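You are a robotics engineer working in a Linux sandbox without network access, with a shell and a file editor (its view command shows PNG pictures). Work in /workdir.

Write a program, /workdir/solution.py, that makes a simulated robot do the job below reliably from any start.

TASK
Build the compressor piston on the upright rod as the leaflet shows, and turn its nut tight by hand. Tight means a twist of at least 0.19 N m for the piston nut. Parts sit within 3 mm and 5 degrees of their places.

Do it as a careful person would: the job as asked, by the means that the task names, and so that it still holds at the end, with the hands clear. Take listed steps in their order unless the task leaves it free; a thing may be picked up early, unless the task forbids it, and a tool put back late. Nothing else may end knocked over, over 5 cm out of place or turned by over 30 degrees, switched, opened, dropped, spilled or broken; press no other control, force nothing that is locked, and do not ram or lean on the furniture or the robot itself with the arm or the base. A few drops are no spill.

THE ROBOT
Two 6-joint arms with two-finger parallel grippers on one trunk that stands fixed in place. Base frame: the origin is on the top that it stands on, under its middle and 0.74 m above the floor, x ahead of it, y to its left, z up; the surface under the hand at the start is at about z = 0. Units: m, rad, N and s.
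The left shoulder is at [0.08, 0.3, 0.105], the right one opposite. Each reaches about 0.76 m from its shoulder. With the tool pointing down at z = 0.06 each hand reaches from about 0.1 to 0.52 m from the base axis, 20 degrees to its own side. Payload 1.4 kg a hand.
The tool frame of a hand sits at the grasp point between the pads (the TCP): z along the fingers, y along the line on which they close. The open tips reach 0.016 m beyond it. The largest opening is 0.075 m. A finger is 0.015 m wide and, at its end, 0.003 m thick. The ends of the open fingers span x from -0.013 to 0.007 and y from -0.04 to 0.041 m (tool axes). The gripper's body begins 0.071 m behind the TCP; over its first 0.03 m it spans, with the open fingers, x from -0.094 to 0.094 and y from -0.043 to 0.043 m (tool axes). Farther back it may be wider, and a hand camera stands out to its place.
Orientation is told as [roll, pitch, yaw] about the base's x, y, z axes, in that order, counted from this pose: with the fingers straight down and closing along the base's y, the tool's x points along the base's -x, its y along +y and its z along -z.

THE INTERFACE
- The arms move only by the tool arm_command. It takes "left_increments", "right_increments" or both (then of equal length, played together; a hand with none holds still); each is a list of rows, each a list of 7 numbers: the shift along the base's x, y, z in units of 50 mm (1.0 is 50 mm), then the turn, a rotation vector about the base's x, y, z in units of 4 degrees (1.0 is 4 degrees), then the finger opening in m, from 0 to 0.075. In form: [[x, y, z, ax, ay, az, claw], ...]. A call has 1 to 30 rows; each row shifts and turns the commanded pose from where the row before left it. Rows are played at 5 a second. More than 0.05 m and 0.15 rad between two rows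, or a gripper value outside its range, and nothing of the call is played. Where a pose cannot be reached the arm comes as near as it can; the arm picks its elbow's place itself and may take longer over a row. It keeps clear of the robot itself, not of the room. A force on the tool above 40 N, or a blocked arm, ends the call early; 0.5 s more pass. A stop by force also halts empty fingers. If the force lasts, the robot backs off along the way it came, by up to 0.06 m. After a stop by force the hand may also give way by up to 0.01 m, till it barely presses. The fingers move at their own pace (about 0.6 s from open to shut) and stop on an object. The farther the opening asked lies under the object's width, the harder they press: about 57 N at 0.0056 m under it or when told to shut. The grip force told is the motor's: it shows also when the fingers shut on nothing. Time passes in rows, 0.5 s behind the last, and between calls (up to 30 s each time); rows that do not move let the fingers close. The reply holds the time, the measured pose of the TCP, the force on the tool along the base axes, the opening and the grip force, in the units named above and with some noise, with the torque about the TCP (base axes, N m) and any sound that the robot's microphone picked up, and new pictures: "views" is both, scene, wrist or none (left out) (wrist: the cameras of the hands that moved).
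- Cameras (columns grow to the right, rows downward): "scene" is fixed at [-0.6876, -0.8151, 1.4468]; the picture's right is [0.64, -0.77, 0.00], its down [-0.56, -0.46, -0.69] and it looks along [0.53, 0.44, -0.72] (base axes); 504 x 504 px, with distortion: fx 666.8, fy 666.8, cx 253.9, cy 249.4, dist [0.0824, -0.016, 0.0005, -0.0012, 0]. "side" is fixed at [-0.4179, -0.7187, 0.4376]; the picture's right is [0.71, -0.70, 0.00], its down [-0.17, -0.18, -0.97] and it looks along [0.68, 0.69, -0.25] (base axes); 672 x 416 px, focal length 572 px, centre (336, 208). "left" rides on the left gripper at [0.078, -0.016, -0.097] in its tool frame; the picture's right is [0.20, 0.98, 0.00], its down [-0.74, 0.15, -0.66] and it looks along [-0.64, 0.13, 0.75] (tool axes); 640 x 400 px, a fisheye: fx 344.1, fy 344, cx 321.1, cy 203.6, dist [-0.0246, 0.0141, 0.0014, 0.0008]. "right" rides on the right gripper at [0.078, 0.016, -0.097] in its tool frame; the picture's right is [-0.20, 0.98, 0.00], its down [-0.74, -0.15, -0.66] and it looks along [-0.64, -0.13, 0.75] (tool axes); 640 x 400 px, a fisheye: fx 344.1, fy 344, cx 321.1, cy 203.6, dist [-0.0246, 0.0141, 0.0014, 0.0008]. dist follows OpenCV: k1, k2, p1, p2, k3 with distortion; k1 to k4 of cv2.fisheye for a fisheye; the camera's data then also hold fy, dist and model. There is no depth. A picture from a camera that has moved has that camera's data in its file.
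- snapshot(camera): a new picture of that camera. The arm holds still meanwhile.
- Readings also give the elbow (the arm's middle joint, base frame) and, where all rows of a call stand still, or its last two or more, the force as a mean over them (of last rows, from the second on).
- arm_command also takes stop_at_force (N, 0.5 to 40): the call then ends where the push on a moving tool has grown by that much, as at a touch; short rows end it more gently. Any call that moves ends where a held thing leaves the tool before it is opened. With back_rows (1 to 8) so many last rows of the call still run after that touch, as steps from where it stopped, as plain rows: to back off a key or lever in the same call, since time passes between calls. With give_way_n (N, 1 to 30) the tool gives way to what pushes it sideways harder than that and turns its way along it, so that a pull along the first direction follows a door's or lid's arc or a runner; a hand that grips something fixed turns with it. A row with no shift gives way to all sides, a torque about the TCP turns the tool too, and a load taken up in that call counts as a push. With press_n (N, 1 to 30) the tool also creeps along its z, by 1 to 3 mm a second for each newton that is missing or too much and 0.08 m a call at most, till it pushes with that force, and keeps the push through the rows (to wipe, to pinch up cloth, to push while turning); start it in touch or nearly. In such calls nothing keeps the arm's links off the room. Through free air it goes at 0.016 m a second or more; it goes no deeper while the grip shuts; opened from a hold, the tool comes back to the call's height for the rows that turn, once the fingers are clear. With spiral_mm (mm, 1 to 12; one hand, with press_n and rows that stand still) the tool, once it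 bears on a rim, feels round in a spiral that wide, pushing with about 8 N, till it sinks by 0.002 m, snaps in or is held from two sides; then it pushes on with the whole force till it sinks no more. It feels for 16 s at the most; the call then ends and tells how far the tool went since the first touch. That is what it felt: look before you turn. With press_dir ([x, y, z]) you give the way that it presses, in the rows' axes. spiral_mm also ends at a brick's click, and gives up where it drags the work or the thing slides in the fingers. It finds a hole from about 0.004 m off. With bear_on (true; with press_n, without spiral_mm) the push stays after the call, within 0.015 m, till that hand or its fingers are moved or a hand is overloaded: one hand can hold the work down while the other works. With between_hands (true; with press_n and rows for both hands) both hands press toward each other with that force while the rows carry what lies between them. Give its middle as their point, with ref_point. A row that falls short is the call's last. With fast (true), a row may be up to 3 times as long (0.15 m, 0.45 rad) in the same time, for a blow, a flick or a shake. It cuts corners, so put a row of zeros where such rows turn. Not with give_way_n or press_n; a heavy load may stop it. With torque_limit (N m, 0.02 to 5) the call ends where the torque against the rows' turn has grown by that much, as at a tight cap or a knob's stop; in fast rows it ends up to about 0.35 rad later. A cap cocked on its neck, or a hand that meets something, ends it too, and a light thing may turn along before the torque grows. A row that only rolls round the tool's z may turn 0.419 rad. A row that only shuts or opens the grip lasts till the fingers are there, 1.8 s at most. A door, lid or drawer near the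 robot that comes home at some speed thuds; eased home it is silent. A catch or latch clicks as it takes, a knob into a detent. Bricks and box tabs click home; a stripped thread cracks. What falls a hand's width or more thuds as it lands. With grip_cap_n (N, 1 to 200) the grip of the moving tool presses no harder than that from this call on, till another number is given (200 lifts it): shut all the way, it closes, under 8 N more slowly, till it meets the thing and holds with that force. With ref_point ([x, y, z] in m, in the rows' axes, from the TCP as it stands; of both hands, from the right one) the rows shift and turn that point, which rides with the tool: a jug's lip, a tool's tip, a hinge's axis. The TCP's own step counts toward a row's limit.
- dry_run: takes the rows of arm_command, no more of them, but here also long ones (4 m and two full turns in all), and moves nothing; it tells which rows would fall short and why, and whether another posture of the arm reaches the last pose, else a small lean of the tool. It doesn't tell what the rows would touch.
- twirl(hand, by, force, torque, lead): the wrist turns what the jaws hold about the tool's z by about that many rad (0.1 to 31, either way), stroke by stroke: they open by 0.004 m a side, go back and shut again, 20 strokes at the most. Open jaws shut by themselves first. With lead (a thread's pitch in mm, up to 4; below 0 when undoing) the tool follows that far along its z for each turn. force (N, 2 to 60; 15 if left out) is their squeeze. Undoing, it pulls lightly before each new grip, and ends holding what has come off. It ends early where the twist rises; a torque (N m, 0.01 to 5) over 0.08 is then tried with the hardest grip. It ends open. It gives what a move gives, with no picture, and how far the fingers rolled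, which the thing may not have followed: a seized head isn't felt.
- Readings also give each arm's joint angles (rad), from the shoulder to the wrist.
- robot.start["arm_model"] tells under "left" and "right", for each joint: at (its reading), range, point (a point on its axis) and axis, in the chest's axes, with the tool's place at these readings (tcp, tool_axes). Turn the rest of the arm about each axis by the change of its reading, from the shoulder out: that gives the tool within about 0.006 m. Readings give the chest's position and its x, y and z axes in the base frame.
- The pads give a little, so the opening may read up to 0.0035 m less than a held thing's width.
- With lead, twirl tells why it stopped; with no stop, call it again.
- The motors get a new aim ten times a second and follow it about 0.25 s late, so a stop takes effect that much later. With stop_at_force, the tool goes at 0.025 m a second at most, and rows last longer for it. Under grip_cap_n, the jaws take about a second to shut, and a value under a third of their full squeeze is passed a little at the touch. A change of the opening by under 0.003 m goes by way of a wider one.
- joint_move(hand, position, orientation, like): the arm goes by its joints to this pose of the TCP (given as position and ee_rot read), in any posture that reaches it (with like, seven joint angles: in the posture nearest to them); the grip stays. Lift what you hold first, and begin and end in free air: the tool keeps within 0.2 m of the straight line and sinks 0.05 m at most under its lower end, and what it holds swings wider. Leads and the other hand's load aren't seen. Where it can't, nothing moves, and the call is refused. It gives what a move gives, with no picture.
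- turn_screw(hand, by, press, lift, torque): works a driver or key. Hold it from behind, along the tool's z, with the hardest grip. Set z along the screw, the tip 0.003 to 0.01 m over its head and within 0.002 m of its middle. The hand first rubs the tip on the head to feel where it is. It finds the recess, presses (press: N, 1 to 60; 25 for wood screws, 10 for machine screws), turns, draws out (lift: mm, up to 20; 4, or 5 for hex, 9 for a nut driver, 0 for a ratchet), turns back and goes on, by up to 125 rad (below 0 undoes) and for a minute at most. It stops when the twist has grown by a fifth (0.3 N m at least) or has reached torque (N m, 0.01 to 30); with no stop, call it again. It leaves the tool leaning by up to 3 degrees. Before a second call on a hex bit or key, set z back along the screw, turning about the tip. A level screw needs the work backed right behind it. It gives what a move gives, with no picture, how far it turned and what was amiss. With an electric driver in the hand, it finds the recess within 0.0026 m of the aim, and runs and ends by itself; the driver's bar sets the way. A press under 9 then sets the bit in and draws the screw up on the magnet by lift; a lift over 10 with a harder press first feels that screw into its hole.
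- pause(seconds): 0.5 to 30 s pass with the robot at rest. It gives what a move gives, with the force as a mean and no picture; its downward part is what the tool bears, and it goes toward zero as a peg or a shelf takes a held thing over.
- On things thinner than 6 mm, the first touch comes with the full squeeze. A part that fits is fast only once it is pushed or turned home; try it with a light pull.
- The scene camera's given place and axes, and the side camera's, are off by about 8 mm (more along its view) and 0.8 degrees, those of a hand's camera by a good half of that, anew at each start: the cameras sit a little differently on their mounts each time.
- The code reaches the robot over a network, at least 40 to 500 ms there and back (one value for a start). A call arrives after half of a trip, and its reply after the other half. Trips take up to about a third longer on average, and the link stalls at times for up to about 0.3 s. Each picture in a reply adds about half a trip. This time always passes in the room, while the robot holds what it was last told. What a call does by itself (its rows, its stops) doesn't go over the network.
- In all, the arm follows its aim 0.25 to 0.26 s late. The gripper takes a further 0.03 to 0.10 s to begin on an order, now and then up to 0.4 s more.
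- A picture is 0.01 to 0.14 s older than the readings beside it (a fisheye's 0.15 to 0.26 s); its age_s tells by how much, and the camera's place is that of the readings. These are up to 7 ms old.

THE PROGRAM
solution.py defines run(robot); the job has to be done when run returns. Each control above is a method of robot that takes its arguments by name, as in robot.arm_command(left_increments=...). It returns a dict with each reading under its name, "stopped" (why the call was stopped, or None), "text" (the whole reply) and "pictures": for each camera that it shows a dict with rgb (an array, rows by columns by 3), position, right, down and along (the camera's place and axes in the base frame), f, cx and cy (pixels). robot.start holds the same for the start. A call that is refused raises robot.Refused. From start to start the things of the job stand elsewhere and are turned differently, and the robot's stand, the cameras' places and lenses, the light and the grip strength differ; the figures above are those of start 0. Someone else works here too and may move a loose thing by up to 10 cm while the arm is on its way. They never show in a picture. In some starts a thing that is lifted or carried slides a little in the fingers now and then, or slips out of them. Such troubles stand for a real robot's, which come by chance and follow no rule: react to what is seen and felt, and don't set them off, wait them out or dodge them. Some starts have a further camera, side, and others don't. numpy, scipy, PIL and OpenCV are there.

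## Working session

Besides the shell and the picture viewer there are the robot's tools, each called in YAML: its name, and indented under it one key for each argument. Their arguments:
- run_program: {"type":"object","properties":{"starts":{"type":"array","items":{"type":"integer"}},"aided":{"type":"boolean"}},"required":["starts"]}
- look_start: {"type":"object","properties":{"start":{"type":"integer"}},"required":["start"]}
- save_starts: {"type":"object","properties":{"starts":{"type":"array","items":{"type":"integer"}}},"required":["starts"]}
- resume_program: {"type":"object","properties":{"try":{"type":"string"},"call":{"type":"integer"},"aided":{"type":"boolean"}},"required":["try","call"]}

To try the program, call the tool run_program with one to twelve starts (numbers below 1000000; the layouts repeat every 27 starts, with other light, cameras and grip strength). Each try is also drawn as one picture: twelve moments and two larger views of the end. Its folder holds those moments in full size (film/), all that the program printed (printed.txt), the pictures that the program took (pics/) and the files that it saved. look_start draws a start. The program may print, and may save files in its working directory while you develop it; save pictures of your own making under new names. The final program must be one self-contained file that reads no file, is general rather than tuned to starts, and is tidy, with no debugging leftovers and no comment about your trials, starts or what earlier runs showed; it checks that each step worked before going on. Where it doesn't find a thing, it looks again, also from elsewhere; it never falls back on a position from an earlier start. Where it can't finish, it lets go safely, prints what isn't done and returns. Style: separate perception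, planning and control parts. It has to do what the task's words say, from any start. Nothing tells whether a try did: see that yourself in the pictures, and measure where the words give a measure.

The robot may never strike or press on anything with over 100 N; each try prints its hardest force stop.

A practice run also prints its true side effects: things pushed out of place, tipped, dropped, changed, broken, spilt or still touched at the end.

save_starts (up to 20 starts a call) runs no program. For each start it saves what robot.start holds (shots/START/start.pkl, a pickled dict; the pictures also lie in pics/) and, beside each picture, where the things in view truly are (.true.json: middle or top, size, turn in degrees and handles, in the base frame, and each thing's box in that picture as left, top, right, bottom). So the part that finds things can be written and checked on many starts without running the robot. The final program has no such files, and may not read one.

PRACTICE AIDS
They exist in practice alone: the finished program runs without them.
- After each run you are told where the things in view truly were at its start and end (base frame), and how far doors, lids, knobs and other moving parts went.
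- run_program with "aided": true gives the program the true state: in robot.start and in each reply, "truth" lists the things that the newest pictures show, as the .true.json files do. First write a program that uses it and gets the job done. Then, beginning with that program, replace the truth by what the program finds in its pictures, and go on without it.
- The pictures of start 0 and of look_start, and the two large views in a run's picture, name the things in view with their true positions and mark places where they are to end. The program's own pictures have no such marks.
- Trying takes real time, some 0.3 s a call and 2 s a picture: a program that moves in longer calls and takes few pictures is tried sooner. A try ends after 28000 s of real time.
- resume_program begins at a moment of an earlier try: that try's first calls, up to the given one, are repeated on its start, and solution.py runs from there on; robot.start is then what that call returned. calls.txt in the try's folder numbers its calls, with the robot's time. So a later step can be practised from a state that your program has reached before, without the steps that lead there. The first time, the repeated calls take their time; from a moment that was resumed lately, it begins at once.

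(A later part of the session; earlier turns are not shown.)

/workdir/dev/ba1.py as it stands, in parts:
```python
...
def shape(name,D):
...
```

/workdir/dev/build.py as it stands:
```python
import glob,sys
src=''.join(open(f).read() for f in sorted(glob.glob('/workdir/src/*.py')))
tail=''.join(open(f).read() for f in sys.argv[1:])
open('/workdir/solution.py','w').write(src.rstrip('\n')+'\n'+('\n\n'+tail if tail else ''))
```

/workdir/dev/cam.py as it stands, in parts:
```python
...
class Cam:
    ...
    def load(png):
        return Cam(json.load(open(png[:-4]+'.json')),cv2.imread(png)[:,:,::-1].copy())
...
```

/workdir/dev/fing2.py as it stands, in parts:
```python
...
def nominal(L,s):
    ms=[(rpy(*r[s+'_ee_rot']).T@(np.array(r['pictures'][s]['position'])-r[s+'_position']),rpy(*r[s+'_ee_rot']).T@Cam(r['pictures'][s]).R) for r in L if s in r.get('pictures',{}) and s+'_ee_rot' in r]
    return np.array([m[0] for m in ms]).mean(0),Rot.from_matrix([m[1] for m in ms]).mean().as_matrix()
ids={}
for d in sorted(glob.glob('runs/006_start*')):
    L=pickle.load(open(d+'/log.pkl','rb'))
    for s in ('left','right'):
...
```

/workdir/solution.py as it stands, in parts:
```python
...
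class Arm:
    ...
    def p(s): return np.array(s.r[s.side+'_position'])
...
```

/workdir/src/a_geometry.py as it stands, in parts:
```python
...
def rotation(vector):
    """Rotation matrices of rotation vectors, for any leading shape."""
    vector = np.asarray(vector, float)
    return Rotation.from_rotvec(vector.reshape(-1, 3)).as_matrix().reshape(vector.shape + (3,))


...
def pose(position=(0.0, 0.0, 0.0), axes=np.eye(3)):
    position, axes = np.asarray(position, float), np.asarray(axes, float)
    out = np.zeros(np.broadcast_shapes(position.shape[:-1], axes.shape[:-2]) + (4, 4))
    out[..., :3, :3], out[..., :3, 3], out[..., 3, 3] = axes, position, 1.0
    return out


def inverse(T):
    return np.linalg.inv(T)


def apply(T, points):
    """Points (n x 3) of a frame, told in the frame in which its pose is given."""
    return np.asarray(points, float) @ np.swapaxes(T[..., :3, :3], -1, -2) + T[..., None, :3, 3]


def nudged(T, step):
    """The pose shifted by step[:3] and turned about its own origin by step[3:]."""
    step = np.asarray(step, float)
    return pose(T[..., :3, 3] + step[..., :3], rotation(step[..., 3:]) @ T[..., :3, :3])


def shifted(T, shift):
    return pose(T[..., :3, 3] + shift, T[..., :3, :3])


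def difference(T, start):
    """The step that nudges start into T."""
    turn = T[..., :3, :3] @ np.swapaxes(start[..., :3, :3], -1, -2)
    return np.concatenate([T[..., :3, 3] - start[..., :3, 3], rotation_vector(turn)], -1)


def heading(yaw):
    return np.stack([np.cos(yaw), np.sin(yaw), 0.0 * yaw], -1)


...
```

View /workdir/dev/t.png

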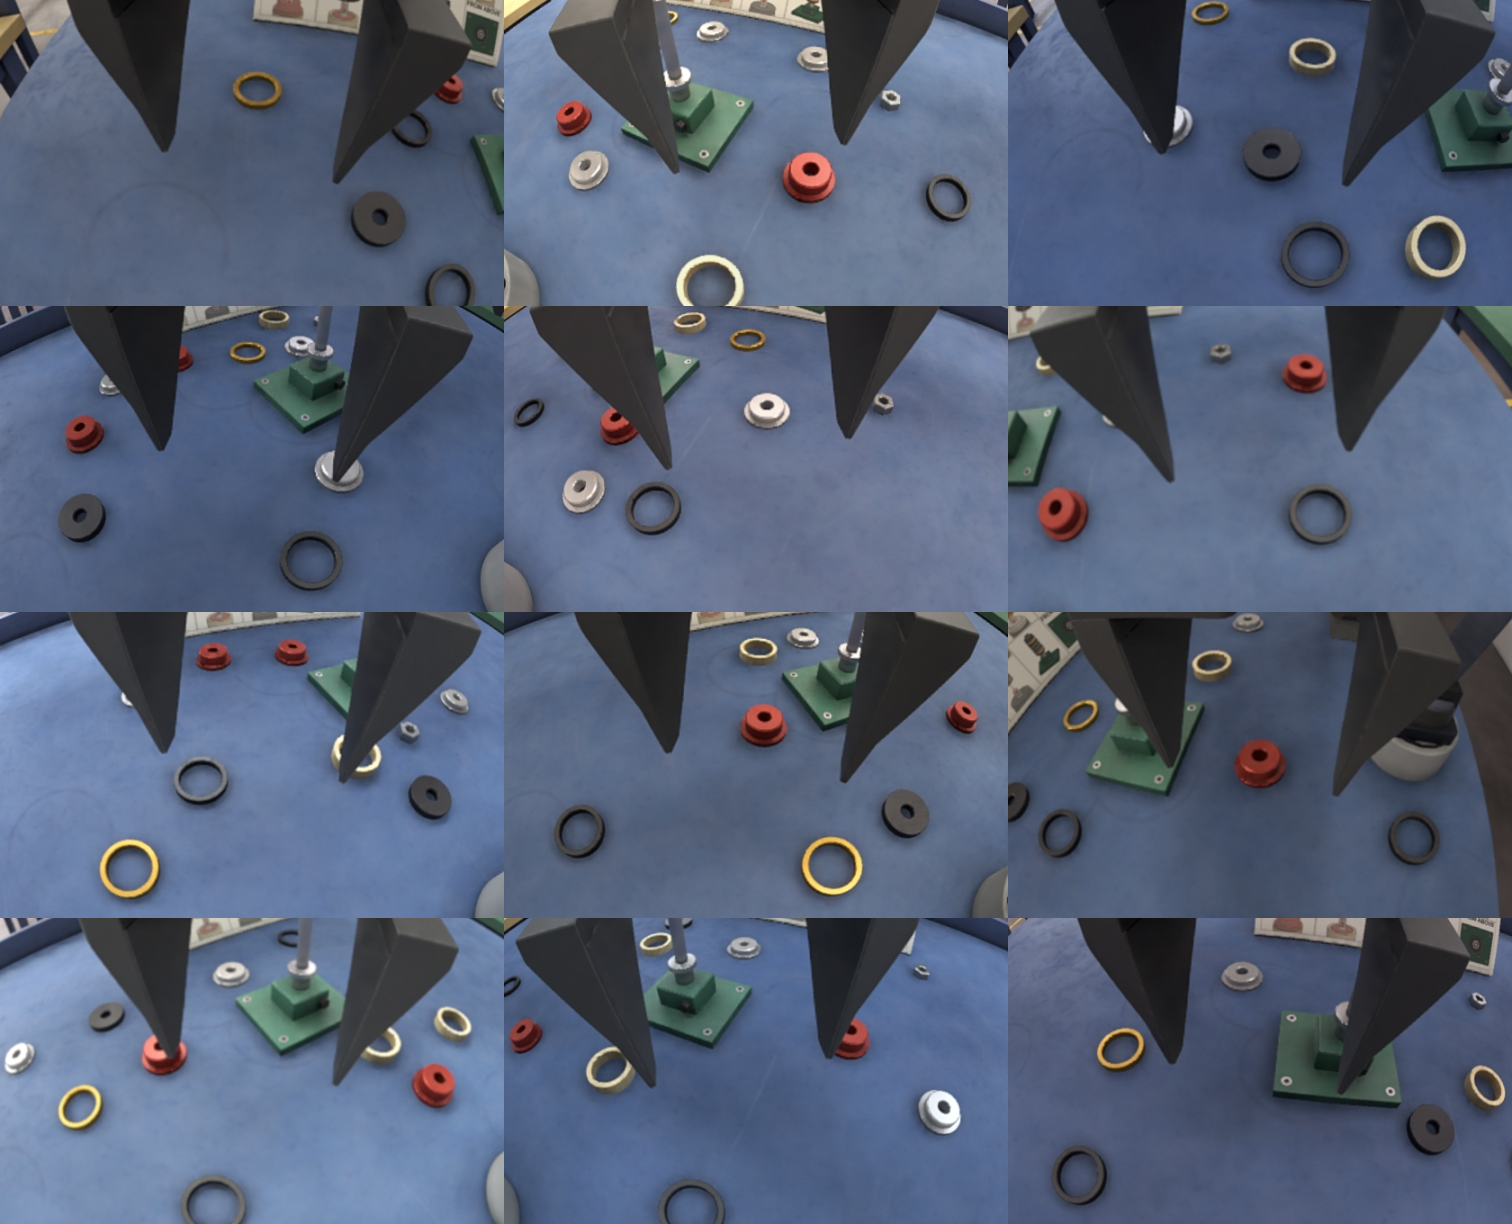

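```bash
cd /workdir; cat > src/b_shapes.py <<'E'
# ---- Shapes of the things, each in its own frame: z up its axis, the origin on its underside ----

SKIN = 0.0004


def sight_span(points, sight, low, high):
    """The stretch (as fractions) of each line of sight that lies between two heights."""
    rise = np.where(np.abs(sight[:, 2]) < 1e-9, 1e-9, sight[:, 2])
    a, b = (low + SKIN - points[:, 2]) / rise, (high - SKIN - points[:, 2]) / rise
    return np.maximum(np.minimum(a, b), 0.0), np.minimum(np.maximum(a, b), 1.0)


def circle(radius, height, count):
    around = heading(np.arange(count) * 2 * np.pi / count)
    return radius * around + height * UP, np.cross(UP, around)


def segment(a, b, spacing):
    length = np.linalg.norm(b - a)
    count = max(1, int(round(length / spacing)))
    return a + np.outer((np.arange(count) + 0.5) / count, b - a), np.tile((b - a) / length, (count, 1))


@dataclass
class Tube:
    """An upright cylinder with an optional bore; rims tells which of its two ends show an edge."""
    radius: float
    low: float
    high: float
    bore: float = 0.0
    rims: tuple = (True, True)
    bevel: float = 0.0003
    at: tuple = (0.0, 0.0, 0.0)

    def hides(self, points, eye):
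        sight, flat = eye - points, (points - self.at)[:, :2]
        first, last = sight_span(points, sight, self.low, self.high)
        nearest = -(flat * sight[:, :2]).sum(1) / ((sight[:, :2] ** 2).sum(1) + 1e-12)
        spans = np.stack([first, last, np.clip(nearest, first, last)])
        off_axis = np.linalg.norm(flat + spans[..., None] * sight[:, :2], axis=-1)
        return (last > first) & (off_axis[2] < self.radius - SKIN) & (off_axis[:2].max(0) > self.bore + SKIN)

    def edges(self, eye, spacing):
        found = []
        radii = [self.radius - self.bevel] + [self.bore + self.bevel] * (self.bore > 0)
        for height, shown in zip((self.low + self.bevel, self.high - self.bevel), self.rims):
            found += [circle(r, height, max(10, int(2 * np.pi * r / spacing))) for r in radii if shown]
        dx, dy, _ = eye - self.at
        if np.hypot(dx, dy) > self.radius and self.high - self.low > 0.002:
            for sign in (1, -1):
                foot = self.radius * heading(np.arctan2(dy, dx) + sign * np.arccos(self.radius / np.hypot(dx, dy)))
                found.append(segment(foot + self.low * UP, foot + self.high * UP, spacing))
        return [(points + self.at, along) for points, along in found]


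@dataclass
class Prism:
    """An upright convex prism, its corners counter-clockwise."""
    corners: np.ndarray
    low: float
    high: float

    def hides(self, points, eye):
        sight = eye - points
        first, last = sight_span(points, sight, self.low, self.high)
        for a, b in zip(self.corners, np.roll(self.corners, -1, 0)):
            out = np.cross(b - a, UP) / np.linalg.norm(b - a)
            rate = sight @ out
            cut = -((points - a) @ out + SKIN) / np.where(np.abs(rate) < 1e-12, 1e-12, rate)
            first, last = np.where(rate < 0, np.maximum(first, cut), first), np.where(rate < 0, last, np.minimum(last, cut))
        return last > first

    def edges(self, eye, spacing):
        low, high = self.corners + self.low * UP, self.corners + self.high * UP
        pairs = [*zip(low, np.roll(low, 1, 0)), *zip(high, np.roll(high, 1, 0)), *zip(low, high)]
        return [segment(a, b, spacing) for a, b in pairs]


def rectangle(half_x, half_y):
    return np.array([[1, 1, 0], [-1, 1, 0], [-1, -1, 0], [1, -1, 0]]) * [half_x, half_y, 0]


def hidden_by(solids, points, eye):
    return np.any([solid.hides(points, eye) for solid in solids], 0)


@dataclass(eq=False)
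class Kind:
    """A sort of part. Its colour is the log of its red, green and blue over those of the table."""
    name: str
    form: str
    solids: list
    colour: tuple
    height: float
    grip_width: float
    grip_height: float

    @property
    def radius(self):
        return 0.014 if self.form == "nut" else self.solids[0].radius


def carrier(name, colour, flange, height):
    solids = [Tube(0.025, 0.0, flange, 0.020, bevel=0.0003), Tube(0.020, 0.0, height, 0.0071, (False, True))]
    return Kind(name, "disc", solids, colour, height, 0.040, max(flange + 0.0015, height - 0.010))


def ring(name, colour, height):
    return Kind(name, "ring", [Tube(0.026, 0.0, height, 0.0203)], colour, height, 0.052, max(0.0012, height - 0.010))


TALL = carrier("tall carrier", (0.7, -0.6, -1.0), 0.006, 0.020)
SHORT = carrier("short carrier", (0.7, 0.5, 0.2), 0.005, 0.0133)
RIDER = ring("rider band", (0.8, 0.5, -0.1), 0.014)
SEAL = ring("sealing ring", (-0.3, -0.5, -0.8), 0.008)
BREAKER = ring("breaker ring", (0.8, 0.3, -0.9), 0.008)
END_PLATE = Kind("end plate", "disc", [Tube(0.025, 0.0, 0.009, 0.0071)], (-0.3, -0.5, -0.8), 0.009, 0.050, 0.0012)
NUT = Kind("piston nut", "nut",
           [Prism(0.01386 * heading(np.arange(6) * np.pi / 3), 0.0, 0.013), Tube(0.0066, 0.0129, 0.013, rims=(False, True))],
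           (0.4, 0.2, -0.1), 0.013, 0.024, 0.003)
LEAFLET_ORDER = [TALL, RIDER, SHORT, SEAL, SHORT, SEAL, SHORT, BREAKER, TALL, RIDER, END_PLATE, NUT]
KINDS = [TALL, SHORT, RIDER, SEAL, BREAKER, END_PLATE, NUT]

PLATE, BLOCK = (0.050, 0.060, 0.012), (0.023, 0.025, 0.039)
COLLAR_TOP, SHOULDER, ROD_TOP = 0.066, 0.1525, 0.1725
ROD = [Tube(0.00675, COLLAR_TOP, SHOULDER, rims=(False, True)), Tube(0.0053, SHOULDER, ROD_TOP, rims=(False, True))]
FIXTURE = [Prism(rectangle(*PLATE[:2]), 0.0, PLATE[2]), Prism(rectangle(*BLOCK[:2]), PLATE[2], BLOCK[2]),
           Tube(0.0106, BLOCK[2], 0.060, rims=(True, False)), Tube(0.0156, 0.060, COLLAR_TOP), *ROD,
           *[Tube(0.005, 0.012, 0.0125, rims=(False, True), bevel=0.0, at=at) for at in rectangle(0.040, 0.050)]]

# The outline of each finger as the left hand's camera sees it, in the tool frame with y counted
# from the finger's pad. The right hand is the mirror image.
FINGER_OUTLINES = {
    1: 1e-3 * np.array([[5.2, 24.3, -66.4], [4.8, 24.7, -56.3], [6.3, 23.0, -48.6], [6.4, 7.3, -12.2],
                        [6.1, 2.3, 15.7], [4.8, -0.1, 15.3], [-7.9, 0.3, 14.8], [-48.0, 0.3, -42.0]]),
    -1: 1e-3 * np.array([[-43.9, -0.7, -35.4], [-8.3, 0.2, 14.8], [4.8, -0.1, 15.2], [5.2, -2.5, 16.2],
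                         [5.2, -7.4, -11.9], [5.2, -24.7, -54.3], [5.5, -24.5, -62.5], [-19.8, -23.3, -63.4]])}
TIP = np.array([0.0053, 0.0, 0.0157])
OPEN = 0.075


def finger_outlines(side, opening):
    return [(points + [0, sign * opening / 2, 0]) * [1, SIDES[side], 1] for sign, points in FINGER_OUTLINES.items()]


E
cat > src/c_perception.py <<'E'
# =============================================================================================
# Perception
# =============================================================================================

class Lens:
    """The fisheye of a hand camera, in the camera's own frame."""

    def __init__(self, picture):
        self.focal = np.array([picture["f"], picture.get("fy", picture["f"])])
        self.centre = np.array([picture["cx"], picture["cy"]])
        self.series = np.r_[np.asarray(picture["dist"])[3::-1], 1.0]
        self.size = np.array(picture["rgb"].shape[1::-1])
        flat = (np.stack(np.meshgrid(*map(np.arange, self.size)), -1) - self.centre) / self.focal
        bent = np.linalg.norm(flat, axis=-1, keepdims=True) + 1e-12
        angle = bent
        for _ in range(6):
            angle = bent / np.polyval(self.series, angle ** 2)
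        self.rays = np.concatenate([flat * np.sin(angle) / bent, np.cos(angle)], -1).astype(np.float32)

    def project(self, points):
        off_axis = np.linalg.norm(points[..., :2], axis=-1, keepdims=True) + 1e-12
        angle = np.arctan2(off_axis, points[..., 2:])
        return points[..., :2] / off_axis * angle * np.polyval(self.series, angle ** 2) * self.focal + self.centre


def sample(image, pixels, outside=None):
    u, v = (np.ascontiguousarray(np.atleast_2d(pixels[..., i]), np.float32) for i in (0, 1))
    border = cv2.BORDER_REPLICATE if outside is None else cv2.BORDER_CONSTANT
    values = cv2.remap(image, u, v, cv2.INTER_LINEAR, borderMode=border, borderValue=outside or 0)
    return values.reshape(pixels.shape[:-1] + image.shape[2:])


def tones_of(rgb):
    return np.sqrt(rgb.astype(np.float32) / 255 + 0.02)


def hand_mask(lens, mount, side, opening):
    """1 where the hand does not cover its own camera's picture."""
    covered = np.zeros(lens.size[::-1], np.uint8)

    def pixels(points):
        return np.round(lens.project(apply(inverse(mount), points))).astype(np.int32)

    for outline in finger_outlines(side, opening):
        cv2.fillPoly(covered, [pixels(outline)], 1)
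    span = np.linspace(-1, 1, 9) * (opening / 2 + 0.026)
    root = pixels([[x, y, z] for x in (-0.055, 0.006) for y in span for z in (-0.075, -0.058 + 0.25 * max(0, -x))])
    cv2.fillConvexPoly(covered, cv2.convexHull(root), 1)
    return 1.0 - cv2.dilate(covered, np.ones((5, 5), np.uint8)).astype(np.float32)


@dataclass(eq=False)
class View:
    """A hand camera's picture with the arm's posture and the best guess of the camera's pose."""
    side: str
    lens: Lens
    rgb: np.ndarray
    joints: np.ndarray
    opening: float
    camera: np.ndarray = None
    clear: np.ndarray = None
    tones: np.ndarray = None
    tint: np.ndarray = None
    foreign: np.ndarray = None

    def project(self, points):
        return self.lens.project((points - self.camera[:3, 3]) @ self.camera[:3, :3])

    def develop(self, camera, mount):
        """Works out which pixels show the room, and how each differs from the bare table."""
        self.camera, self.tones = camera, tones_of(self.rgb)
        self.clear = hand_mask(self.lens, mount, self.side, self.opening)
        logs = np.log(cv2.GaussianBlur(self.rgb.astype(np.float32), (0, 0), 0.7) + 8.0)
        small, rays = logs[::4, ::4], self.lens.rays[::4, ::4] @ camera[:3, :3].T
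        ground = camera[:3, 3] + rays * (camera[2, 3] / np.maximum(-rays[..., 2:], 1e-3))
        blue = (small[..., 2] - small[..., 0] > 0.2) & (small[..., 2] - small[..., 1] > 0.1)
        table = blue & (self.clear[::4, ::4] > 0) & (np.linalg.norm(ground - [0.3, 0, 0], axis=-1) < 0.6)
        usual = np.median(small[table], 0) if table.sum() > 50 else np.log([78.0, 98.0, 138.0])
        local = np.broadcast_to(usual, small.shape)
        for _ in range(2):
            weight = (table & (foreignness(small - local) < 0.8)).astype(np.float32)[..., None]
            local = ((cv2.GaussianBlur(small * weight, (0, 0), 6) + 0.02 * usual)
                     / (cv2.GaussianBlur(weight, (0, 0), 6)[..., None] + 0.02))
        self.tint = logs - cv2.resize(local.astype(np.float32), tuple(self.lens.size))
        self.foreign = np.clip(2.0 * foreignness(self.tint) - 1.5, 0.0, 1.0)
        return self


def foreignness(tint):
    """How unlike the table a colour is; about 1 at the bound between table and thing."""
    red, green, blue = np.moveaxis(tint, -1, 0)
    return np.sqrt(((red - blue) / 0.24) ** 2 + ((red + blue - 2 * green) / 0.4) ** 2 + (blue / 0.6) ** 2)


# ---- Fitting a shape's edges to a picture ----

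@dataclass
class Fit:
    """A pose found in one picture. The picture says that rows @ (a step from it) equals rest."""
    pose: np.ndarray
    rows: np.ndarray
    rest: np.ndarray
    support: float
    seen: float


def find_edges(tones, pixels, normals, reach):
    """Offset and strength of the best colour edge along each normal."""
    steps = np.arange(-reach - 1.5, reach + 1.6, 0.5)
    across = normals[:, None, ::-1] * [1, -1]
    line = pixels[:, None] + steps[:, None] * normals[:, None]
    profile = sum(sample(tones, line + side * across) for side in (-1, 0, 1)) / 3
    slope, steps = np.linalg.norm(profile[:, 4:] - profile[:, :-4], axis=-1) / 2, steps[2:-2]
    peak = (slope[:, 1:-1] >= slope[:, :-2]) & (slope[:, 1:-1] >= slope[:, 2:])
    score = np.minimum(slope[:, 1:-1], 0.05 + 0.2 * slope[:, 1:-1]) * peak * np.exp(-(steps[1:-1] / reach) ** 2)
    best, each = score.argmax(1) + 1, np.arange(len(pixels))
    before, top, after = slope[each, best - 1], slope[each, best], slope[each, best + 1]
    fine = np.clip(0.5 * (before - after) / np.minimum(before - 2 * top + after, -1e-9), -0.5, 0.5)
    return steps[best] + 0.5 * fine, top * (score.max(1) > 0)


def fit_edges(view, edges_at, start, spread, reaches, prior=None):
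    """Moves a pose, held near prior by spread, until its edges lie on those of the picture."""
    T, prior = start, start if prior is None else prior
    hold = np.diag(1.0 / np.asarray(spread))
    for reach in reaches:
        points, along, seen = edges_at(T)
        if len(points) < 8:
            return None
        pixels = view.project(points)
        tangents = view.project(points + 1e-4 * along) - pixels
        normals = tangents[:, ::-1] * [-1, 1] / (np.linalg.norm(tangents, axis=1, keepdims=True) + 1e-12)
        offset, strength = find_edges(view.tones, pixels, normals, reach)
        gain = np.stack([((view.project(points + 1e-5 * axis) - pixels) * normals).sum(1) / 1e-5 for axis in np.eye(3)], 1)
        J = np.hstack([gain, np.cross(points - T[:3, 3], gain)])
        trust = np.clip(strength / 0.03 - 0.2, 0.0, 1.0) ** 2
        noise, step = 0.25 + 0.12 * reach, np.zeros(6)
        for slack in (3.0, 2.0, 1.5, 1.0):
            weight = trust / (1 + ((offset - J @ step) / (slack * noise)) ** 2)
            weight = np.sqrt(weight * min(1.0, 30 / len(points))) / noise
            step = np.linalg.lstsq(np.vstack([J * weight[:, None], hold]),
                                   np.r_[offset * weight, hold @ difference(prior, T)], rcond=None)[0]
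        T, offset = nudged(T, step), offset - J @ step
    packed = np.linalg.qr(np.c_[J, offset] * weight[:, None], mode="r")
    return Fit(T, packed[:6, :6], packed[:6, 6], float(np.mean((np.abs(offset) < 1.0) & (strength > 0.012))), seen)


def visible_edges(view, solids, T, blockers=()):
    """Points on a shape's edges that the view should show, their directions, and their share of all."""
    eye = inverse(T)[:3] @ view.camera[:, 3]
    spacing = 2.5 * np.linalg.norm(eye) / view.lens.focal[0]
    points, along = (np.vstack(x) for x in zip(*[edge for solid in solids for edge in solid.edges(eye, spacing)]))
    facing = ~hidden_by(solids, points, eye)
    points, along = apply(T, points[facing]), along[facing] @ T[:3, :3].T
    pixels = view.project(points)
    shown = (sample(view.clear, pixels, 0.0) > 0.99) & np.all((pixels > 3) & (pixels < view.lens.size - 4), 1)
    for others, place in blockers:
        back = inverse(place)
        shown &= ~hidden_by(others, apply(back, points), back[:3] @ view.camera[:, 3])
    return points[shown], along[shown], shown.mean()


def fit_shape(view, solids, start, spread, reach=4.0, blockers=(), prior=None):
    reaches = [r for r in (reach, reach, 0.7 * reach, 0.5 * reach, 0.35 * reach) if r > 2.5] + [2.5, 2.0, 2.0]
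    return fit_edges(view, lambda T: visible_edges(view, solids, T, blockers), start, spread, reaches, prior)


def fit_mount(views, told):
    """The camera's true pose in the tool frame, from the outline of the open fingers."""
    mean = View(views[0].side, views[0].lens, None, None, OPEN, told, tones=np.mean([tones_of(v.rgb) for v in views], 0))
    opening = np.mean([view.opening for view in views])
    points, along = (np.vstack(x) for x in zip(*[segment(a, b, 0.001) for outline in finger_outlines(mean.side, opening)
                                                 for a, b in zip(outline, outline[1:])]))

    def edges_at(T):
        moved = apply(T @ inverse(told), points)
        pixels = mean.project(moved)
        inside = np.all((pixels > 3) & (pixels < mean.lens.size - 4), 1)
        return moved[inside], along[inside], inside.mean()

    shifts = [np.zeros(3)] + [0.005 * sign * axis for axis in np.eye(3) for sign in (1, -1)]
    fits = [fit_edges(mean, edges_at, shifted(told, shift), [0.004] * 3 + [0.007] * 3, (24, 20, 14, 10, 7, 5, 3, 2, 2), told)
            for shift in shifts]
    best = max(fits, key=lambda fit: fit.support)
    return told @ inverse(best.pose) @ told, best.support


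# ---- Finding things on the table ----

CELL = 0.002
TABLE_GRID = np.stack(np.meshgrid(np.arange(-0.10, 0.74, CELL), np.arange(-0.58, 0.58, CELL), [0.0], indexing="ij"), -1)[:, :, 0]
ON_TABLE = [0.02, 0.02, 0.003, 0.02, 0.02, 0.3]


def from_above(view, image, height):
    """An image of the view laid onto the table's grid at a height, and where that is valid."""
    points = TABLE_GRID + height * UP
    pixels = view.project(points)
    sight = view.camera[:3, 3] - points
    distance = np.linalg.norm(sight, axis=-1)
    valid = (sample(view.clear, pixels, 0.0) > 0.99) & (distance < 0.55) & (sight[..., 2] > 0.33 * distance)
    return sample(image, pixels), valid.astype(np.float32)


def band(inner, outer):
    steps = np.arange(-24, 25) * CELL
    radius = np.hypot(*np.meshgrid(steps, steps))
    mask = ((radius >= inner) & (radius <= outer)).astype(np.float32)
    return mask / mask.sum()


def covering(image, valid, mask):
    """The mean of the image under the mask wherever that is laid, and the share of it in view."""
    share = cv2.filter2D(valid, -1, mask)
    return cv2.filter2D(image * valid, -1, mask) / (share + 1e-3), share


def peaks(score, floor):
    cells = np.argwhere((score >= cv2.dilate(score, np.ones((13, 13)))) & (score > floor))
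    return sorted(map(tuple, cells), key=lambda cell: -score[cell])


def part_candidates(view):
    """Forms and places on the table where the picture suggests a part."""
    foreign, valid = from_above(view, view.foreign, 0.007)
    patterns = {"ring": (band(0.021, 0.025), [band(0.0, 0.011), band(0.034, 0.042)]),
                "disc": (band(0.011, 0.023), [band(0.034, 0.042)]),
                "nut": (band(0.005, 0.011), [band(0.020, 0.028)])}
    for form, (body, gaps) in patterns.items():
        score, share = covering(foreign, valid, body)
        score -= np.max([covering(foreign, valid, gap)[0] for gap in gaps], 0)
        for cell in peaks(score * (share > 0.6), 0.45)[:12]:
            yield form, TABLE_GRID[cell]


def silhouette(view, kind, T, blockers=()):
    """The median tint of a part's pixels, and how well they alone stand out from the table."""
    middle = apply(T, [kind.height / 2 * UP])[0]
    reach = 1.7 * kind.radius * view.lens.focal[0] / np.linalg.norm(middle - view.camera[:3, 3])
    u, v = np.meshgrid(*[np.unique(np.clip(np.round(c + np.linspace(-reach, reach, 48)), 0, n - 1).astype(int))
                         for c, n in zip(view.project(middle), view.lens.size)])
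    back = inverse(T) @ view.camera
    far = 0.04 + np.linalg.norm(back[:3, 3])
    inside = hidden_by(kind.solids, apply(back, view.lens.rays[v, u].reshape(-1, 3) * far), back[:3, 3]).reshape(u.shape)
    clear = view.clear[v, u] > 0
    for others, place in blockers:
        back = inverse(place) @ view.camera
        clear &= ~hidden_by(others, apply(back, view.lens.rays[v, u].reshape(-1, 3) * (far - 0.04)), back[:3, 3]).reshape(u.shape)
    around = cv2.dilate(inside.astype(np.uint8), np.ones((3, 3))) == 0
    if (inside & clear).sum() < 12 or (around & clear).sum() < 12:
        return np.zeros(3), 0.0
    foreign = view.foreign[v, u]
    return np.median(view.tint[v, u][inside & clear], 0), foreign[inside & clear].mean() - foreign[around & clear].mean()


def colour_gap(kind, tint):
    red, green, blue = tint - np.array(kind.colour)
    metal = kind in (SHORT, NUT)
    return np.sqrt(((red - green) / 0.2) ** 2 + ((green - blue) / (0.15 if metal else 0.25)) ** 2 + (green / 0.35) ** 2)


def fit_on_table(view, kind, place, reach, blockers=()):
    turns = (0.0, 0.35, 0.7) if kind is NUT else (0.0,)
    fits = [fit_shape(view, kind.solids, pose(place, rotation(turn * UP)), ON_TABLE, reach, blockers) for turn in turns]
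    return max(filter(None, fits), key=lambda fit: fit.support, default=None)


def find_parts(view, blockers=()):
    """The parts that a view shows lying on the table, as (kind, fit)."""
    found = []
    for form, place in part_candidates(view):
        for kind in KINDS:
            if kind.form != form or colour_gap(kind, silhouette(view, kind, pose(place), blockers)[0]) > 4.0:
                continue
            fit = fit_on_table(view, kind, place, 4.0, blockers)
            if fit and fit.seen > 0.55:
                tint, contrast = silhouette(view, kind, fit.pose, blockers)
                gap = colour_gap(kind, tint)
                if fit.support > 0.55 and contrast > 0.55 and gap < 3.0:
                    found.append((fit.support + contrast - 0.15 * gap, kind, fit))
    kept = []
    for _, kind, fit in sorted(found, key=lambda entry: -entry[0]):
        if all(np.linalg.norm(fit.pose[:2, 3] - other.pose[:2, 3]) > 0.03 for _, other in kept):
            kept.append((kind, fit))
    return kept


def find_fixture(view):
    """The fit of the green fixture, where the view shows enough of it."""
    red, green, blue = np.moveaxis(view.tint, -1, 0)
    painted, valid = from_above(view, ((green - red > 0.0) & (green - blue > 0.3)).astype(np.float32), PLATE[2])
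    painted, valid, grid = painted[::2, ::2], valid[::2, ::2], TABLE_GRID[::2, ::2]
    evidence = (2 * painted - 1) * valid
    if painted[valid > 0].sum() < 150:
        return None
    steps = np.arange(-26, 27) * 2 * CELL
    offsets = np.stack(np.meshgrid(steps, steps, [0.0], indexing="ij"), -1)[:, :, 0]
    best = (0.0, None)
    for yaw in np.arange(-np.pi / 2, np.pi / 2, np.pi / 24):
        beyond = (np.abs(offsets @ rotation(yaw * UP))[..., :2] - PLATE[:2]).max(-1)
        pattern = np.where(beyond < 0, 1.0, np.where(beyond < 0.02, -1.0, 0.0)).astype(np.float32)
        score = cv2.filter2D(evidence, -1, pattern / np.abs(pattern).sum()) * (grid[..., 0] < 0.5)
        cell = np.unravel_index(score.argmax(), score.shape)
        best = max(best, (score[cell], pose(grid[cell], rotation(yaw * UP))), key=lambda entry: entry[0])
    fit = best[0] > 0.45 and fit_shape(view, FIXTURE, best[1], [0.02, 0.02, 0.008, 0.04, 0.04, 0.2], 10.0)
    return fit if fit and fit.support > 0.55 and fit.seen > 0.5 else None


E
cat > dev/off.py <<'E'
import sys,pickle,glob,time; sys.path.insert(0,'/workdir')
from solution import *
np.set_printoptions(precision=2,suppress=True,linewidth=200)
def tool_of(r,s): return pose(r[s+'_position'],Rotation.from_euler('xyz',r[s+'_ee_rot']).as_matrix()@FINGERS_DOWN)
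def cam_of(p): return pose(p['position'],Rotation.from_matrix(np.array([p['right'],p['down'],p['along']]).T).as_matrix())
def draw(view,items,sc=1.5):
    im=cv2.resize(view.rgb[:,:,::-1],None,fx=sc,fy=sc,interpolation=cv2.INTER_CUBIC)
    for solids,T,col in items:
        for u in view.project(visible_edges(view,solids,T)[0]): 
            x,y=np.round((u+.5)*sc-.5).astype(int); im[y,x]=col
    return np.ascontiguousarray(im[::-1,::-1])
E
cat > dev/t3.py <<'E'
from off import *
for d in sorted(glob.glob('runs/006_start*')):
    L=pickle.load(open(d+'/log.pkl','rb')); truth={tuple(t['centre']):t for r in L for t in r['truth'] if t['name']!='leaflet'}
    TP=np.array([k[:2] for k in truth]); TN=[t['name'] for t in truth.values()]; cnt=np.zeros(len(TP),int); fx=[]; t0=time.time()
    for s in SIDES:
        lens=Lens(L[0]['pictures'][s]); told=inverse(tool_of(L[0],s))@cam_of(L[0]['pictures'][s])
        V=[View(s,lens,r['pictures'][s]['rgb'],None,r[s+'_width']) for r in L]
        mount,sup=fit_mount(V,told); print(d,s,difference(mount,told)*1000,round(sup,2))
        for i,(v,r) in enumerate(zip(V,L)):
            v.develop(tool_of(r,s)@mount,mount); f=find_fixture(v)
            if f: fx.append([*f.pose[:2,3],np.arctan2(f.pose[1,0],f.pose[0,0]),f.support,f.seen])
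            for k,fit in find_parts(v):
                e=np.linalg.norm(TP-fit.pose[:2,3],axis=1); j=e.argmin(); tint,con=silhouette(v,k,fit.pose)
                good=e[j]<0.05 and TN[j]==k.name; cnt[j]+=good
                print('OBS' if good else 'BAD',k.name.replace(' ','_'),d[9:],s,i,'%.3f %.2f %.2f %.2f'%(e[j],fit.support,fit.seen,con),'%.2f %.2f %.2f'%tuple(tint),'' if good else (TN[j],fit.pose[:3,3]))
    print('CNT',d,cnt,len(fx),np.median(fx,0) if fx else None,np.ptp(fx,axis=0) if fx else None,round(time.time()-t0))
E
python dev/build.py; time python dev/t3.py > dev/o.txt; grep -v OBS dev/o.txt
```

```text
runs/006_start0 left [-1.51  0.76 -1.54 12.62 -4.41 -9.58] 0.93
BAD piston_nut start0 left 5 0.087 0.61 0.64 0.79 0.16 0.24 -0.11 ('rider band', array([ 0.26, -0.09, -0.  ]))
BAD short_carrier start0 left 6 0.019 0.58 1.00 0.85 0.10 -0.14 -0.58 ('rider band', array([ 0.27, -0.18,  0.  ]))
runs/006_start0 right [4.73 1.45 4.1  0.26 1.07 1.71] 0.95
BAD end_plate start0 right 1 0.014 0.63 0.57 0.95 0.52 0.32 0.04 ('short carrier', array([ 0.39, -0.24,  0.  ]))
BAD piston_nut start0 right 3 0.028 0.63 0.61 0.91 0.59 0.42 0.15 ('short carrier', array([ 0.38, -0.1 ,  0.  ]))
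BAD piston_nut start0 right 4 0.138 0.61 0.64 0.86 -0.12 -0.29 -0.53 ('sealing ring', array([0.07, 0.2 , 0.  ]))
BAD piston_nut start0 right 6 0.094 0.60 1.00 0.63 0.35 0.21 -0.03 ('tall carrier', array([ 0.45,  0.1 , -0.  ]))
CNT runs/006_start0 [10  3  6  6  9  6  7  6  8  5  6  2] 6 [ 0.29 -0.05  0.03  0.88  0.82] [0.02 0.01 0.04 0.08 0.33] 65
runs/006_start1 left [ 0.16 -2.59 -4.    3.97  4.33 -2.27] 0.98
BAD piston_nut start1 left 4 0.092 0.58 0.56 0.71 0.05 0.08 -0.24 ('tall carrier', array([ 0.26, -0.11,  0.  ]))
BAD sealing_ring start1 left 5 0.021 0.84 1.00 0.83 0.38 0.08 -0.67 ('breaker ring', array([ 0.45,  0.15, -0.01]))
BAD piston_nut start1 left 5 0.078 0.63 0.57 0.74 -0.23 -0.23 -0.30 ('sealing ring', array([ 0.31,  0.02, -0.  ]))
BAD end_plate start1 left 6 0.013 0.64 1.00 0.72 -0.21 -0.90 -1.14 ('tall carrier', array([ 0.27, -0.21,  0.  ]))
runs/006_start1 right [ 2.18  2.23 -1.36 -3.43  1.41  1.26] 0.96
BAD sealing_ring start1 right 3 0.026 1.00 1.00 0.92 0.17 -0.05 -0.52 ('breaker ring', array([ 0.44,  0.13, -0.  ]))
BAD piston_nut start1 right 4 0.014 0.75 0.62 0.79 0.22 0.03 -0.22 ('short carrier', array([0.45, 0.03, 0.  ]))
BAD piston_nut start1 right 4 0.120 0.70 0.61 0.72 0.65 0.45 0.12 ('short carrier', array([ 0.56, -0.09,  0.  ]))
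BAD piston_nut start1 right 4 0.102 0.68 0.68 0.83 -0.09 -0.27 -0.54 ('end plate', array([0.07, 0.2 , 0.  ]))
BAD end_plate start1 right 6 0.008 0.70 0.60 0.97 0.69 0.52 0.28 ('short carrier', array([ 0.18,  0.01, -0.  ]))
BAD piston_nut start1 right 7 0.055 0.76 0.66 0.62 0.50 0.34 0.09 ('sealing ring', array([ 0.33,  0.15, -0.  ]))
CNT runs/006_start1 [6 4 8 5 9 3 6 7 3 7 2 8] 4 [ 0.29 -0.05  0.03  0.91  0.91] [0.03 0.03 1.56 0.35 0.31] 51
runs/006_start10 left [-0.54  0.47  3.27  3.93  3.87 -0.67] 0.99
BAD piston_nut start10 left 3 0.026 0.74 1.00 0.60 0.25 0.12 -0.08 ('short carrier', array([ 0.41, -0.12, -0.  ]))
runs/006_start10 right [ 2.45 -4.83 -2.81 -8.48 -0.19  0.84] 0.97
BAD end_plate start10 right 2 0.032 0.55 0.77 0.90 0.12 -0.13 -0.51 ('rider band', array([ 0.58, -0.28,  0.  ]))
BAD sealing_ring start10 right 4 0.028 0.95 1.00 0.94 0.33 -0.05 -0.73 ('breaker ring', array([0.18, 0.14, 0.  ]))
BAD piston_nut start10 right 4 0.042 0.65 0.78 0.72 0.46 0.22 -0.20 ('short carrier', array([0.46, 0.02, 0.  ]))
BAD end_plate start10 right 6 0.050 0.56 1.00 0.93 0.08 -0.17 -0.51 ('rider band', array([ 0.52, -0.27, -0.  ]))
CNT runs/006_start10 [ 5  3 10  3  6  5  5  4  6  7  5  5] 8 [ 0.34 -0.01 -0.09  0.92  0.85] [0.04 0.03 1.64 0.38 0.41] 39
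runs/006_start11 left [ 0.5  -0.65 -2.5   9.37  1.93 -5.91] 0.95
BAD end_plate start11 left 3 0.060 0.57 0.64 0.62 0.39 0.23 -0.08 ('piston nut', array([ 0.51, -0.07, -0.  ]))
BAD short_carrier start11 left 4 0.142 0.58 0.70 0.77 0.59 0.41 0.11 ('short carrier', array([0.58, 0.28, 0.  ]))
runs/006_start11 right [ 2.23  0.47 -4.99 -5.48 -1.05  4.53] 0.96
BAD piston_nut start11 right 4 0.014 0.74 0.56 0.67 0.19 -0.03 -0.42 ('rider band', array([0.32, 0.01, 0.  ]))
BAD piston_nut start11 right 5 0.025 0.76 0.62 0.80 0.21 -0.05 -0.49 ('rider band', array([0.46, 0.11, 0.  ]))
CNT runs/006_start11 [ 5  6  6  2  7  3  8  4  4  7  6 10] 5 [ 0.34  0.2  -0.06  0.93  0.64] [0.04 0.02 0.02 0.08 0.26] 42
runs/006_start12 left [-1.21 -3.21 -6.63 -2.49  0.28  1.19] 0.96
BAD sealing_ring start12 left 0 0.006 0.57 0.59 0.57 -0.18 -0.30 -0.65 ('breaker ring', array([ 0.39,  0.03, -0.  ]))
BAD piston_nut start12 left 4 0.154 0.66 0.62 0.84 -0.11 -0.27 -0.52 ('short carrier', array([ 0.08, -0.22,  0.  ]))
BAD end_plate start12 left 4 0.008 0.68 0.56 0.72 -0.02 -0.07 -0.24 ('rider band', array([0.21, 0.34, 0.  ]))
BAD piston_nut start12 left 6 0.081 0.62 1.00 0.56 0.13 -0.03 -0.23 ('short carrier', array([ 0.44, -0.11, -0.  ]))
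BAD piston_nut start12 left 7 0.057 0.68 0.60 0.67 0.42 0.25 0.00 ('short carrier', array([ 0.33, -0.16,  0.  ]))
runs/006_start12 right [ 3.08 -3.71  0.65  0.29 -0.36 -6.59] 0.98
BAD sealing_ring start12 right 3 0.009 0.96 1.00 0.99 0.30 0.13 -0.48 ('breaker ring', array([0.41, 0.04, 0.  ]))
BAD sealing_ring start12 right 4 0.025 0.82 1.00 0.92 0.35 0.13 -0.52 ('breaker ring', array([0.42, 0.05, 0.01]))
BAD piston_nut start12 right 4 0.060 0.60 0.60 0.62 0.29 0.32 -0.01 ('breaker ring', array([ 0.34,  0.04, -0.  ]))
BAD sealing_ring start12 right 5 0.023 0.94 0.81 0.97 0.40 0.15 -0.45 ('breaker ring', array([0.41, 0.05, 0.  ]))
CNT runs/006_start12 [5 7 5 1 6 4 8 7 6 2 7 4] 4 [ 0.29  0.04 -0.02  0.89  0.89] [0.01 0.03 0.01 0.07 0.34] 38
runs/006_start14 left [ 5.04  0.03 -3.6   0.37  9.44 -2.01] 0.94
BAD rider_band start14 left 2 0.008 0.73 0.95 0.92 0.54 0.33 -0.26 ('breaker ring', array([ 0.34,  0.33, -0.  ]))
BAD end_plate start14 left 3 0.006 0.62 0.82 0.97 0.48 -0.18 -0.50 ('tall carrier', array([0.36, 0.22, 0.  ]))
runs/006_start14 right [-0.15  1.35 -0.1  -6.51 -4.82  2.8 ] 0.98
BAD piston_nut start14 right 3 0.063 0.59 1.00 0.73 0.21 0.08 -0.10 ('short carrier', array([ 0.41,  0.03, -0.  ]))
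BAD end_plate start14 right 3 0.023 0.56 0.65 0.72 0.52 0.36 0.13 ('short carrier', array([ 0.31, -0.2 , -0.  ]))
BAD piston_nut start14 right 4 0.077 0.60 1.00 0.67 0.28 0.14 -0.05 ('short carrier', array([ 0.4 ,  0.02, -0.  ]))
BAD sealing_ring start14 right 4 0.067 0.57 1.00 0.56 -0.39 -0.45 -0.54 ('sealing ring', array([ 0.18,  0.17, -0.  ]))
BAD end_plate start14 right 4 0.047 0.62 0.60 0.63 0.60 0.43 0.13 ('sealing ring', array([ 0.52, -0.02, -0.  ]))
BAD piston_nut start14 right 5 0.042 0.80 0.60 0.84 0.15 -0.07 -0.36 ('rider band', array([ 0.24, -0.03,  0.  ]))
BAD end_plate start14 right 6 0.068 0.72 1.00 0.94 0.07 -0.47 -0.69 ('tall carrier', array([ 0.34,  0.15, -0.  ]))
BAD piston_nut start14 right 6 0.077 0.62 1.00 0.72 0.52 0.36 0.16 ('short carrier', array([ 0.41,  0.01, -0.  ]))
BAD sealing_ring start14 right 6 0.059 0.63 1.00 0.65 -0.36 -0.48 -0.59 ('sealing ring', array([ 0.18,  0.18, -0.  ]))
BAD piston_nut start14 right 6 0.025 0.55 0.77 0.66 0.77 0.63 0.44 ('short carrier', array([ 0.31, -0.21,  0.  ]))
CNT runs/006_start14 [5 6 6 2 7 3 3 2 4 5 8 7] 5 [0.34 0.04 0.04 0.86 0.94] [0.02 0.03 0.09 0.09 0.25] 41
runs/006_start17 left [ -1.34   0.66   1.22   8.33 -10.29  -8.1 ] 0.98
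BAD piston_nut start17 left 3 0.017 0.56 0.72 0.56 0.21 -0.03 -0.41 ('rider band', array([ 0.2 , -0.02, -0.  ]))
BAD piston_nut start17 left 7 0.070 0.55 0.64 0.60 0.66 0.46 0.15 ('end plate', array([ 0.59,  0.1 , -0.  ]))
BAD short_carrier start17 left 7 0.130 0.58 0.57 0.57 -0.10 -0.19 -0.39 ('tall carrier', array([ 0.34, -0.11,  0.  ]))
runs/006_start17 right [ 1.83 -6.07  4.67 -7.34 -2.77 -4.55] 0.96
BAD end_plate start17 right 4 0.052 0.66 1.00 0.85 0.38 -0.38 -0.72 ('tall carrier', array([ 0.18,  0.18, -0.  ]))
BAD piston_nut start17 right 6 0.050 0.86 1.00 0.94 0.01 -0.15 -0.38 ('piston nut', array([ 0.58, -0.3 , -0.  ]))
BAD end_plate start17 right 6 0.047 0.59 1.00 0.69 0.18 -0.08 -0.43 ('rider band', array([0.45, 0.12, 0.  ]))
CNT runs/006_start17 [6 7 5 3 9 4 3 8 4 6 7 5] 5 [ 0.33 -0.03  0.07  0.91  0.86] [0.02 0.04 0.11 0.06 0.25] 39
runs/006_start2 left [-8.79 -0.46  4.92  3.51  1.17 -1.35] 0.97
BAD piston_nut start2 left 3 0.021 0.59 0.63 0.88 0.67 0.51 0.27 ('short carrier', array([ 0.34,  0.35, -0.  ]))
BAD piston_nut start2 left 3 0.060 0.70 1.00 0.56 0.65 0.47 0.23 ('short carrier', array([ 0.48, -0.09, -0.  ]))
BAD sealing_ring start2 left 4 0.016 0.92 1.00 1.00 0.21 -0.13 -0.74 ('breaker ring', array([ 0.52,  0.35, -0.  ]))
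BAD sealing_ring start2 left 6 0.022 0.96 1.00 0.99 0.29 -0.05 -0.75 ('breaker ring', array([ 0.52,  0.34, -0.  ]))
BAD sealing_ring start2 left 6 0.056 0.61 1.00 0.82 -0.64 -0.72 -0.86 ('sealing ring', array([ 0.31, -0.22, -0.  ]))
BAD piston_nut start2 left 6 0.102 0.58 1.00 0.55 0.54 0.37 0.07 ('breaker ring', array([0.58, 0.28, 0.  ]))
BAD sealing_ring start2 left 8 0.015 0.64 1.00 0.91 -0.25 -0.51 -1.13 ('breaker ring', array([0.54, 0.37, 0.  ]))
runs/006_start2 right [ -3.52  -2.87   3.95 -10.16  -7.01   1.57] 0.98
BAD piston_nut start2 right 3 0.034 0.60 0.77 0.91 0.44 0.28 0.05 ('short carrier', array([ 0.4 , -0.04,  0.  ]))
BAD end_plate start2 right 4 0.021 0.60 1.00 0.84 -0.08 -0.31 -0.64 ('rider band', array([0.19, 0.12, 0.  ]))
BAD short_carrier start2 right 5 0.025 0.56 1.00 0.92 -0.08 -0.29 -0.60 ('rider band', array([ 0.2 ,  0.11, -0.  ]))
BAD end_plate start2 right 6 0.040 0.61 1.00 0.89 0.16 -0.46 -0.72 ('tall carrier', array([0.45, 0.1 , 0.  ]))
CNT runs/006_start2 [7 4 6 4 3 3 5 2 6 8 4 7] 3 [0.34 0.04 0.01 0.9  0.95] [0.02 0.02 0.02 0.   0.15] 39
runs/006_start3 left [-2.25 -0.04  1.98 10.02  1.42 -5.74] 0.97
BAD sealing_ring start3 left 0 0.025 0.95 0.80 1.00 0.21 -0.17 -0.84 ('breaker ring', array([0.48, 0.03, 0.  ]))
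BAD piston_nut start3 left 3 0.030 0.60 1.00 0.56 0.11 -0.05 -0.27 ('short carrier', array([ 0.43, -0.08, -0.  ]))
BAD piston_nut start3 left 4 0.041 0.72 0.61 0.97 0.41 0.23 -0.01 ('short carrier', array([0.47, 0.25, 0.  ]))
BAD end_plate start3 left 5 0.045 0.62 1.00 0.66 0.09 -0.14 -0.56 ('rider band', array([ 0.52, -0.03, -0.  ]))
BAD end_plate start3 left 5 0.087 0.56 0.58 0.56 0.70 0.51 0.19 ('tall carrier', array([0.57, 0.09, 0.  ]))
BAD end_plate start3 left 6 0.020 0.75 1.00 0.57 -0.28 -0.39 -0.56 ('sealing ring', array([ 0.31, -0.14, -0.  ]))
runs/006_start3 right [ 3.53 -0.93 -5.49 -2.93 -7.93  4.62] 0.97
BAD sealing_ring start3 right 3 0.023 0.96 0.92 0.84 0.29 0.09 -0.43 ('breaker ring', array([ 0.44,  0.01, -0.01]))
BAD piston_nut start3 right 3 0.030 0.62 0.66 0.83 0.75 0.61 0.39 ('short carrier', array([ 0.4 , -0.07, -0.  ]))
BAD end_plate start3 right 3 0.037 0.60 1.00 0.86 -0.14 -0.83 -1.00 ('tall carrier', array([ 0.47,  0.09, -0.01]))
BAD sealing_ring start3 right 4 0.013 0.96 0.82 0.75 0.22 -0.09 -0.70 ('breaker ring', array([ 0.46,  0.01, -0.  ]))
BAD end_plate start3 right 4 0.022 0.80 1.00 0.65 -0.32 -0.41 -0.55 ('sealing ring', array([ 0.17,  0.12, -0.  ]))
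BAD end_plate start3 right 4 0.014 0.60 0.83 0.89 0.15 -0.10 -0.49 ('rider band', array([ 0.52, -0.09,  0.  ]))
BAD sealing_ring start3 right 5 0.013 0.99 1.00 0.88 0.33 0.04 -0.64 ('breaker ring', array([0.47, 0.02, 0.  ]))
BAD end_plate start3 right 5 0.017 0.84 0.86 0.64 -0.32 -0.40 -0.53 ('sealing ring', array([0.17, 0.13, 0.  ]))
BAD end_plate start3 right 5 0.013 0.62 1.00 0.64 0.13 -0.11 -0.50 ('rider band', array([ 0.53, -0.08,  0.  ]))
BAD end_plate start3 right 7 0.022 0.78 1.00 0.65 0.01 -0.08 -0.23 ('breaker ring', array([ 0.45,  0.  , -0.  ]))
BAD end_plate start3 right 7 0.029 0.59 1.00 0.92 0.04 -0.70 -0.92 ('tall carrier', array([ 0.49,  0.09, -0.  ]))
BAD piston_nut start3 right 7 0.047 0.57 1.00 0.55 0.01 -0.11 -0.28 ('tall carrier', array([ 0.47,  0.16, -0.  ]))
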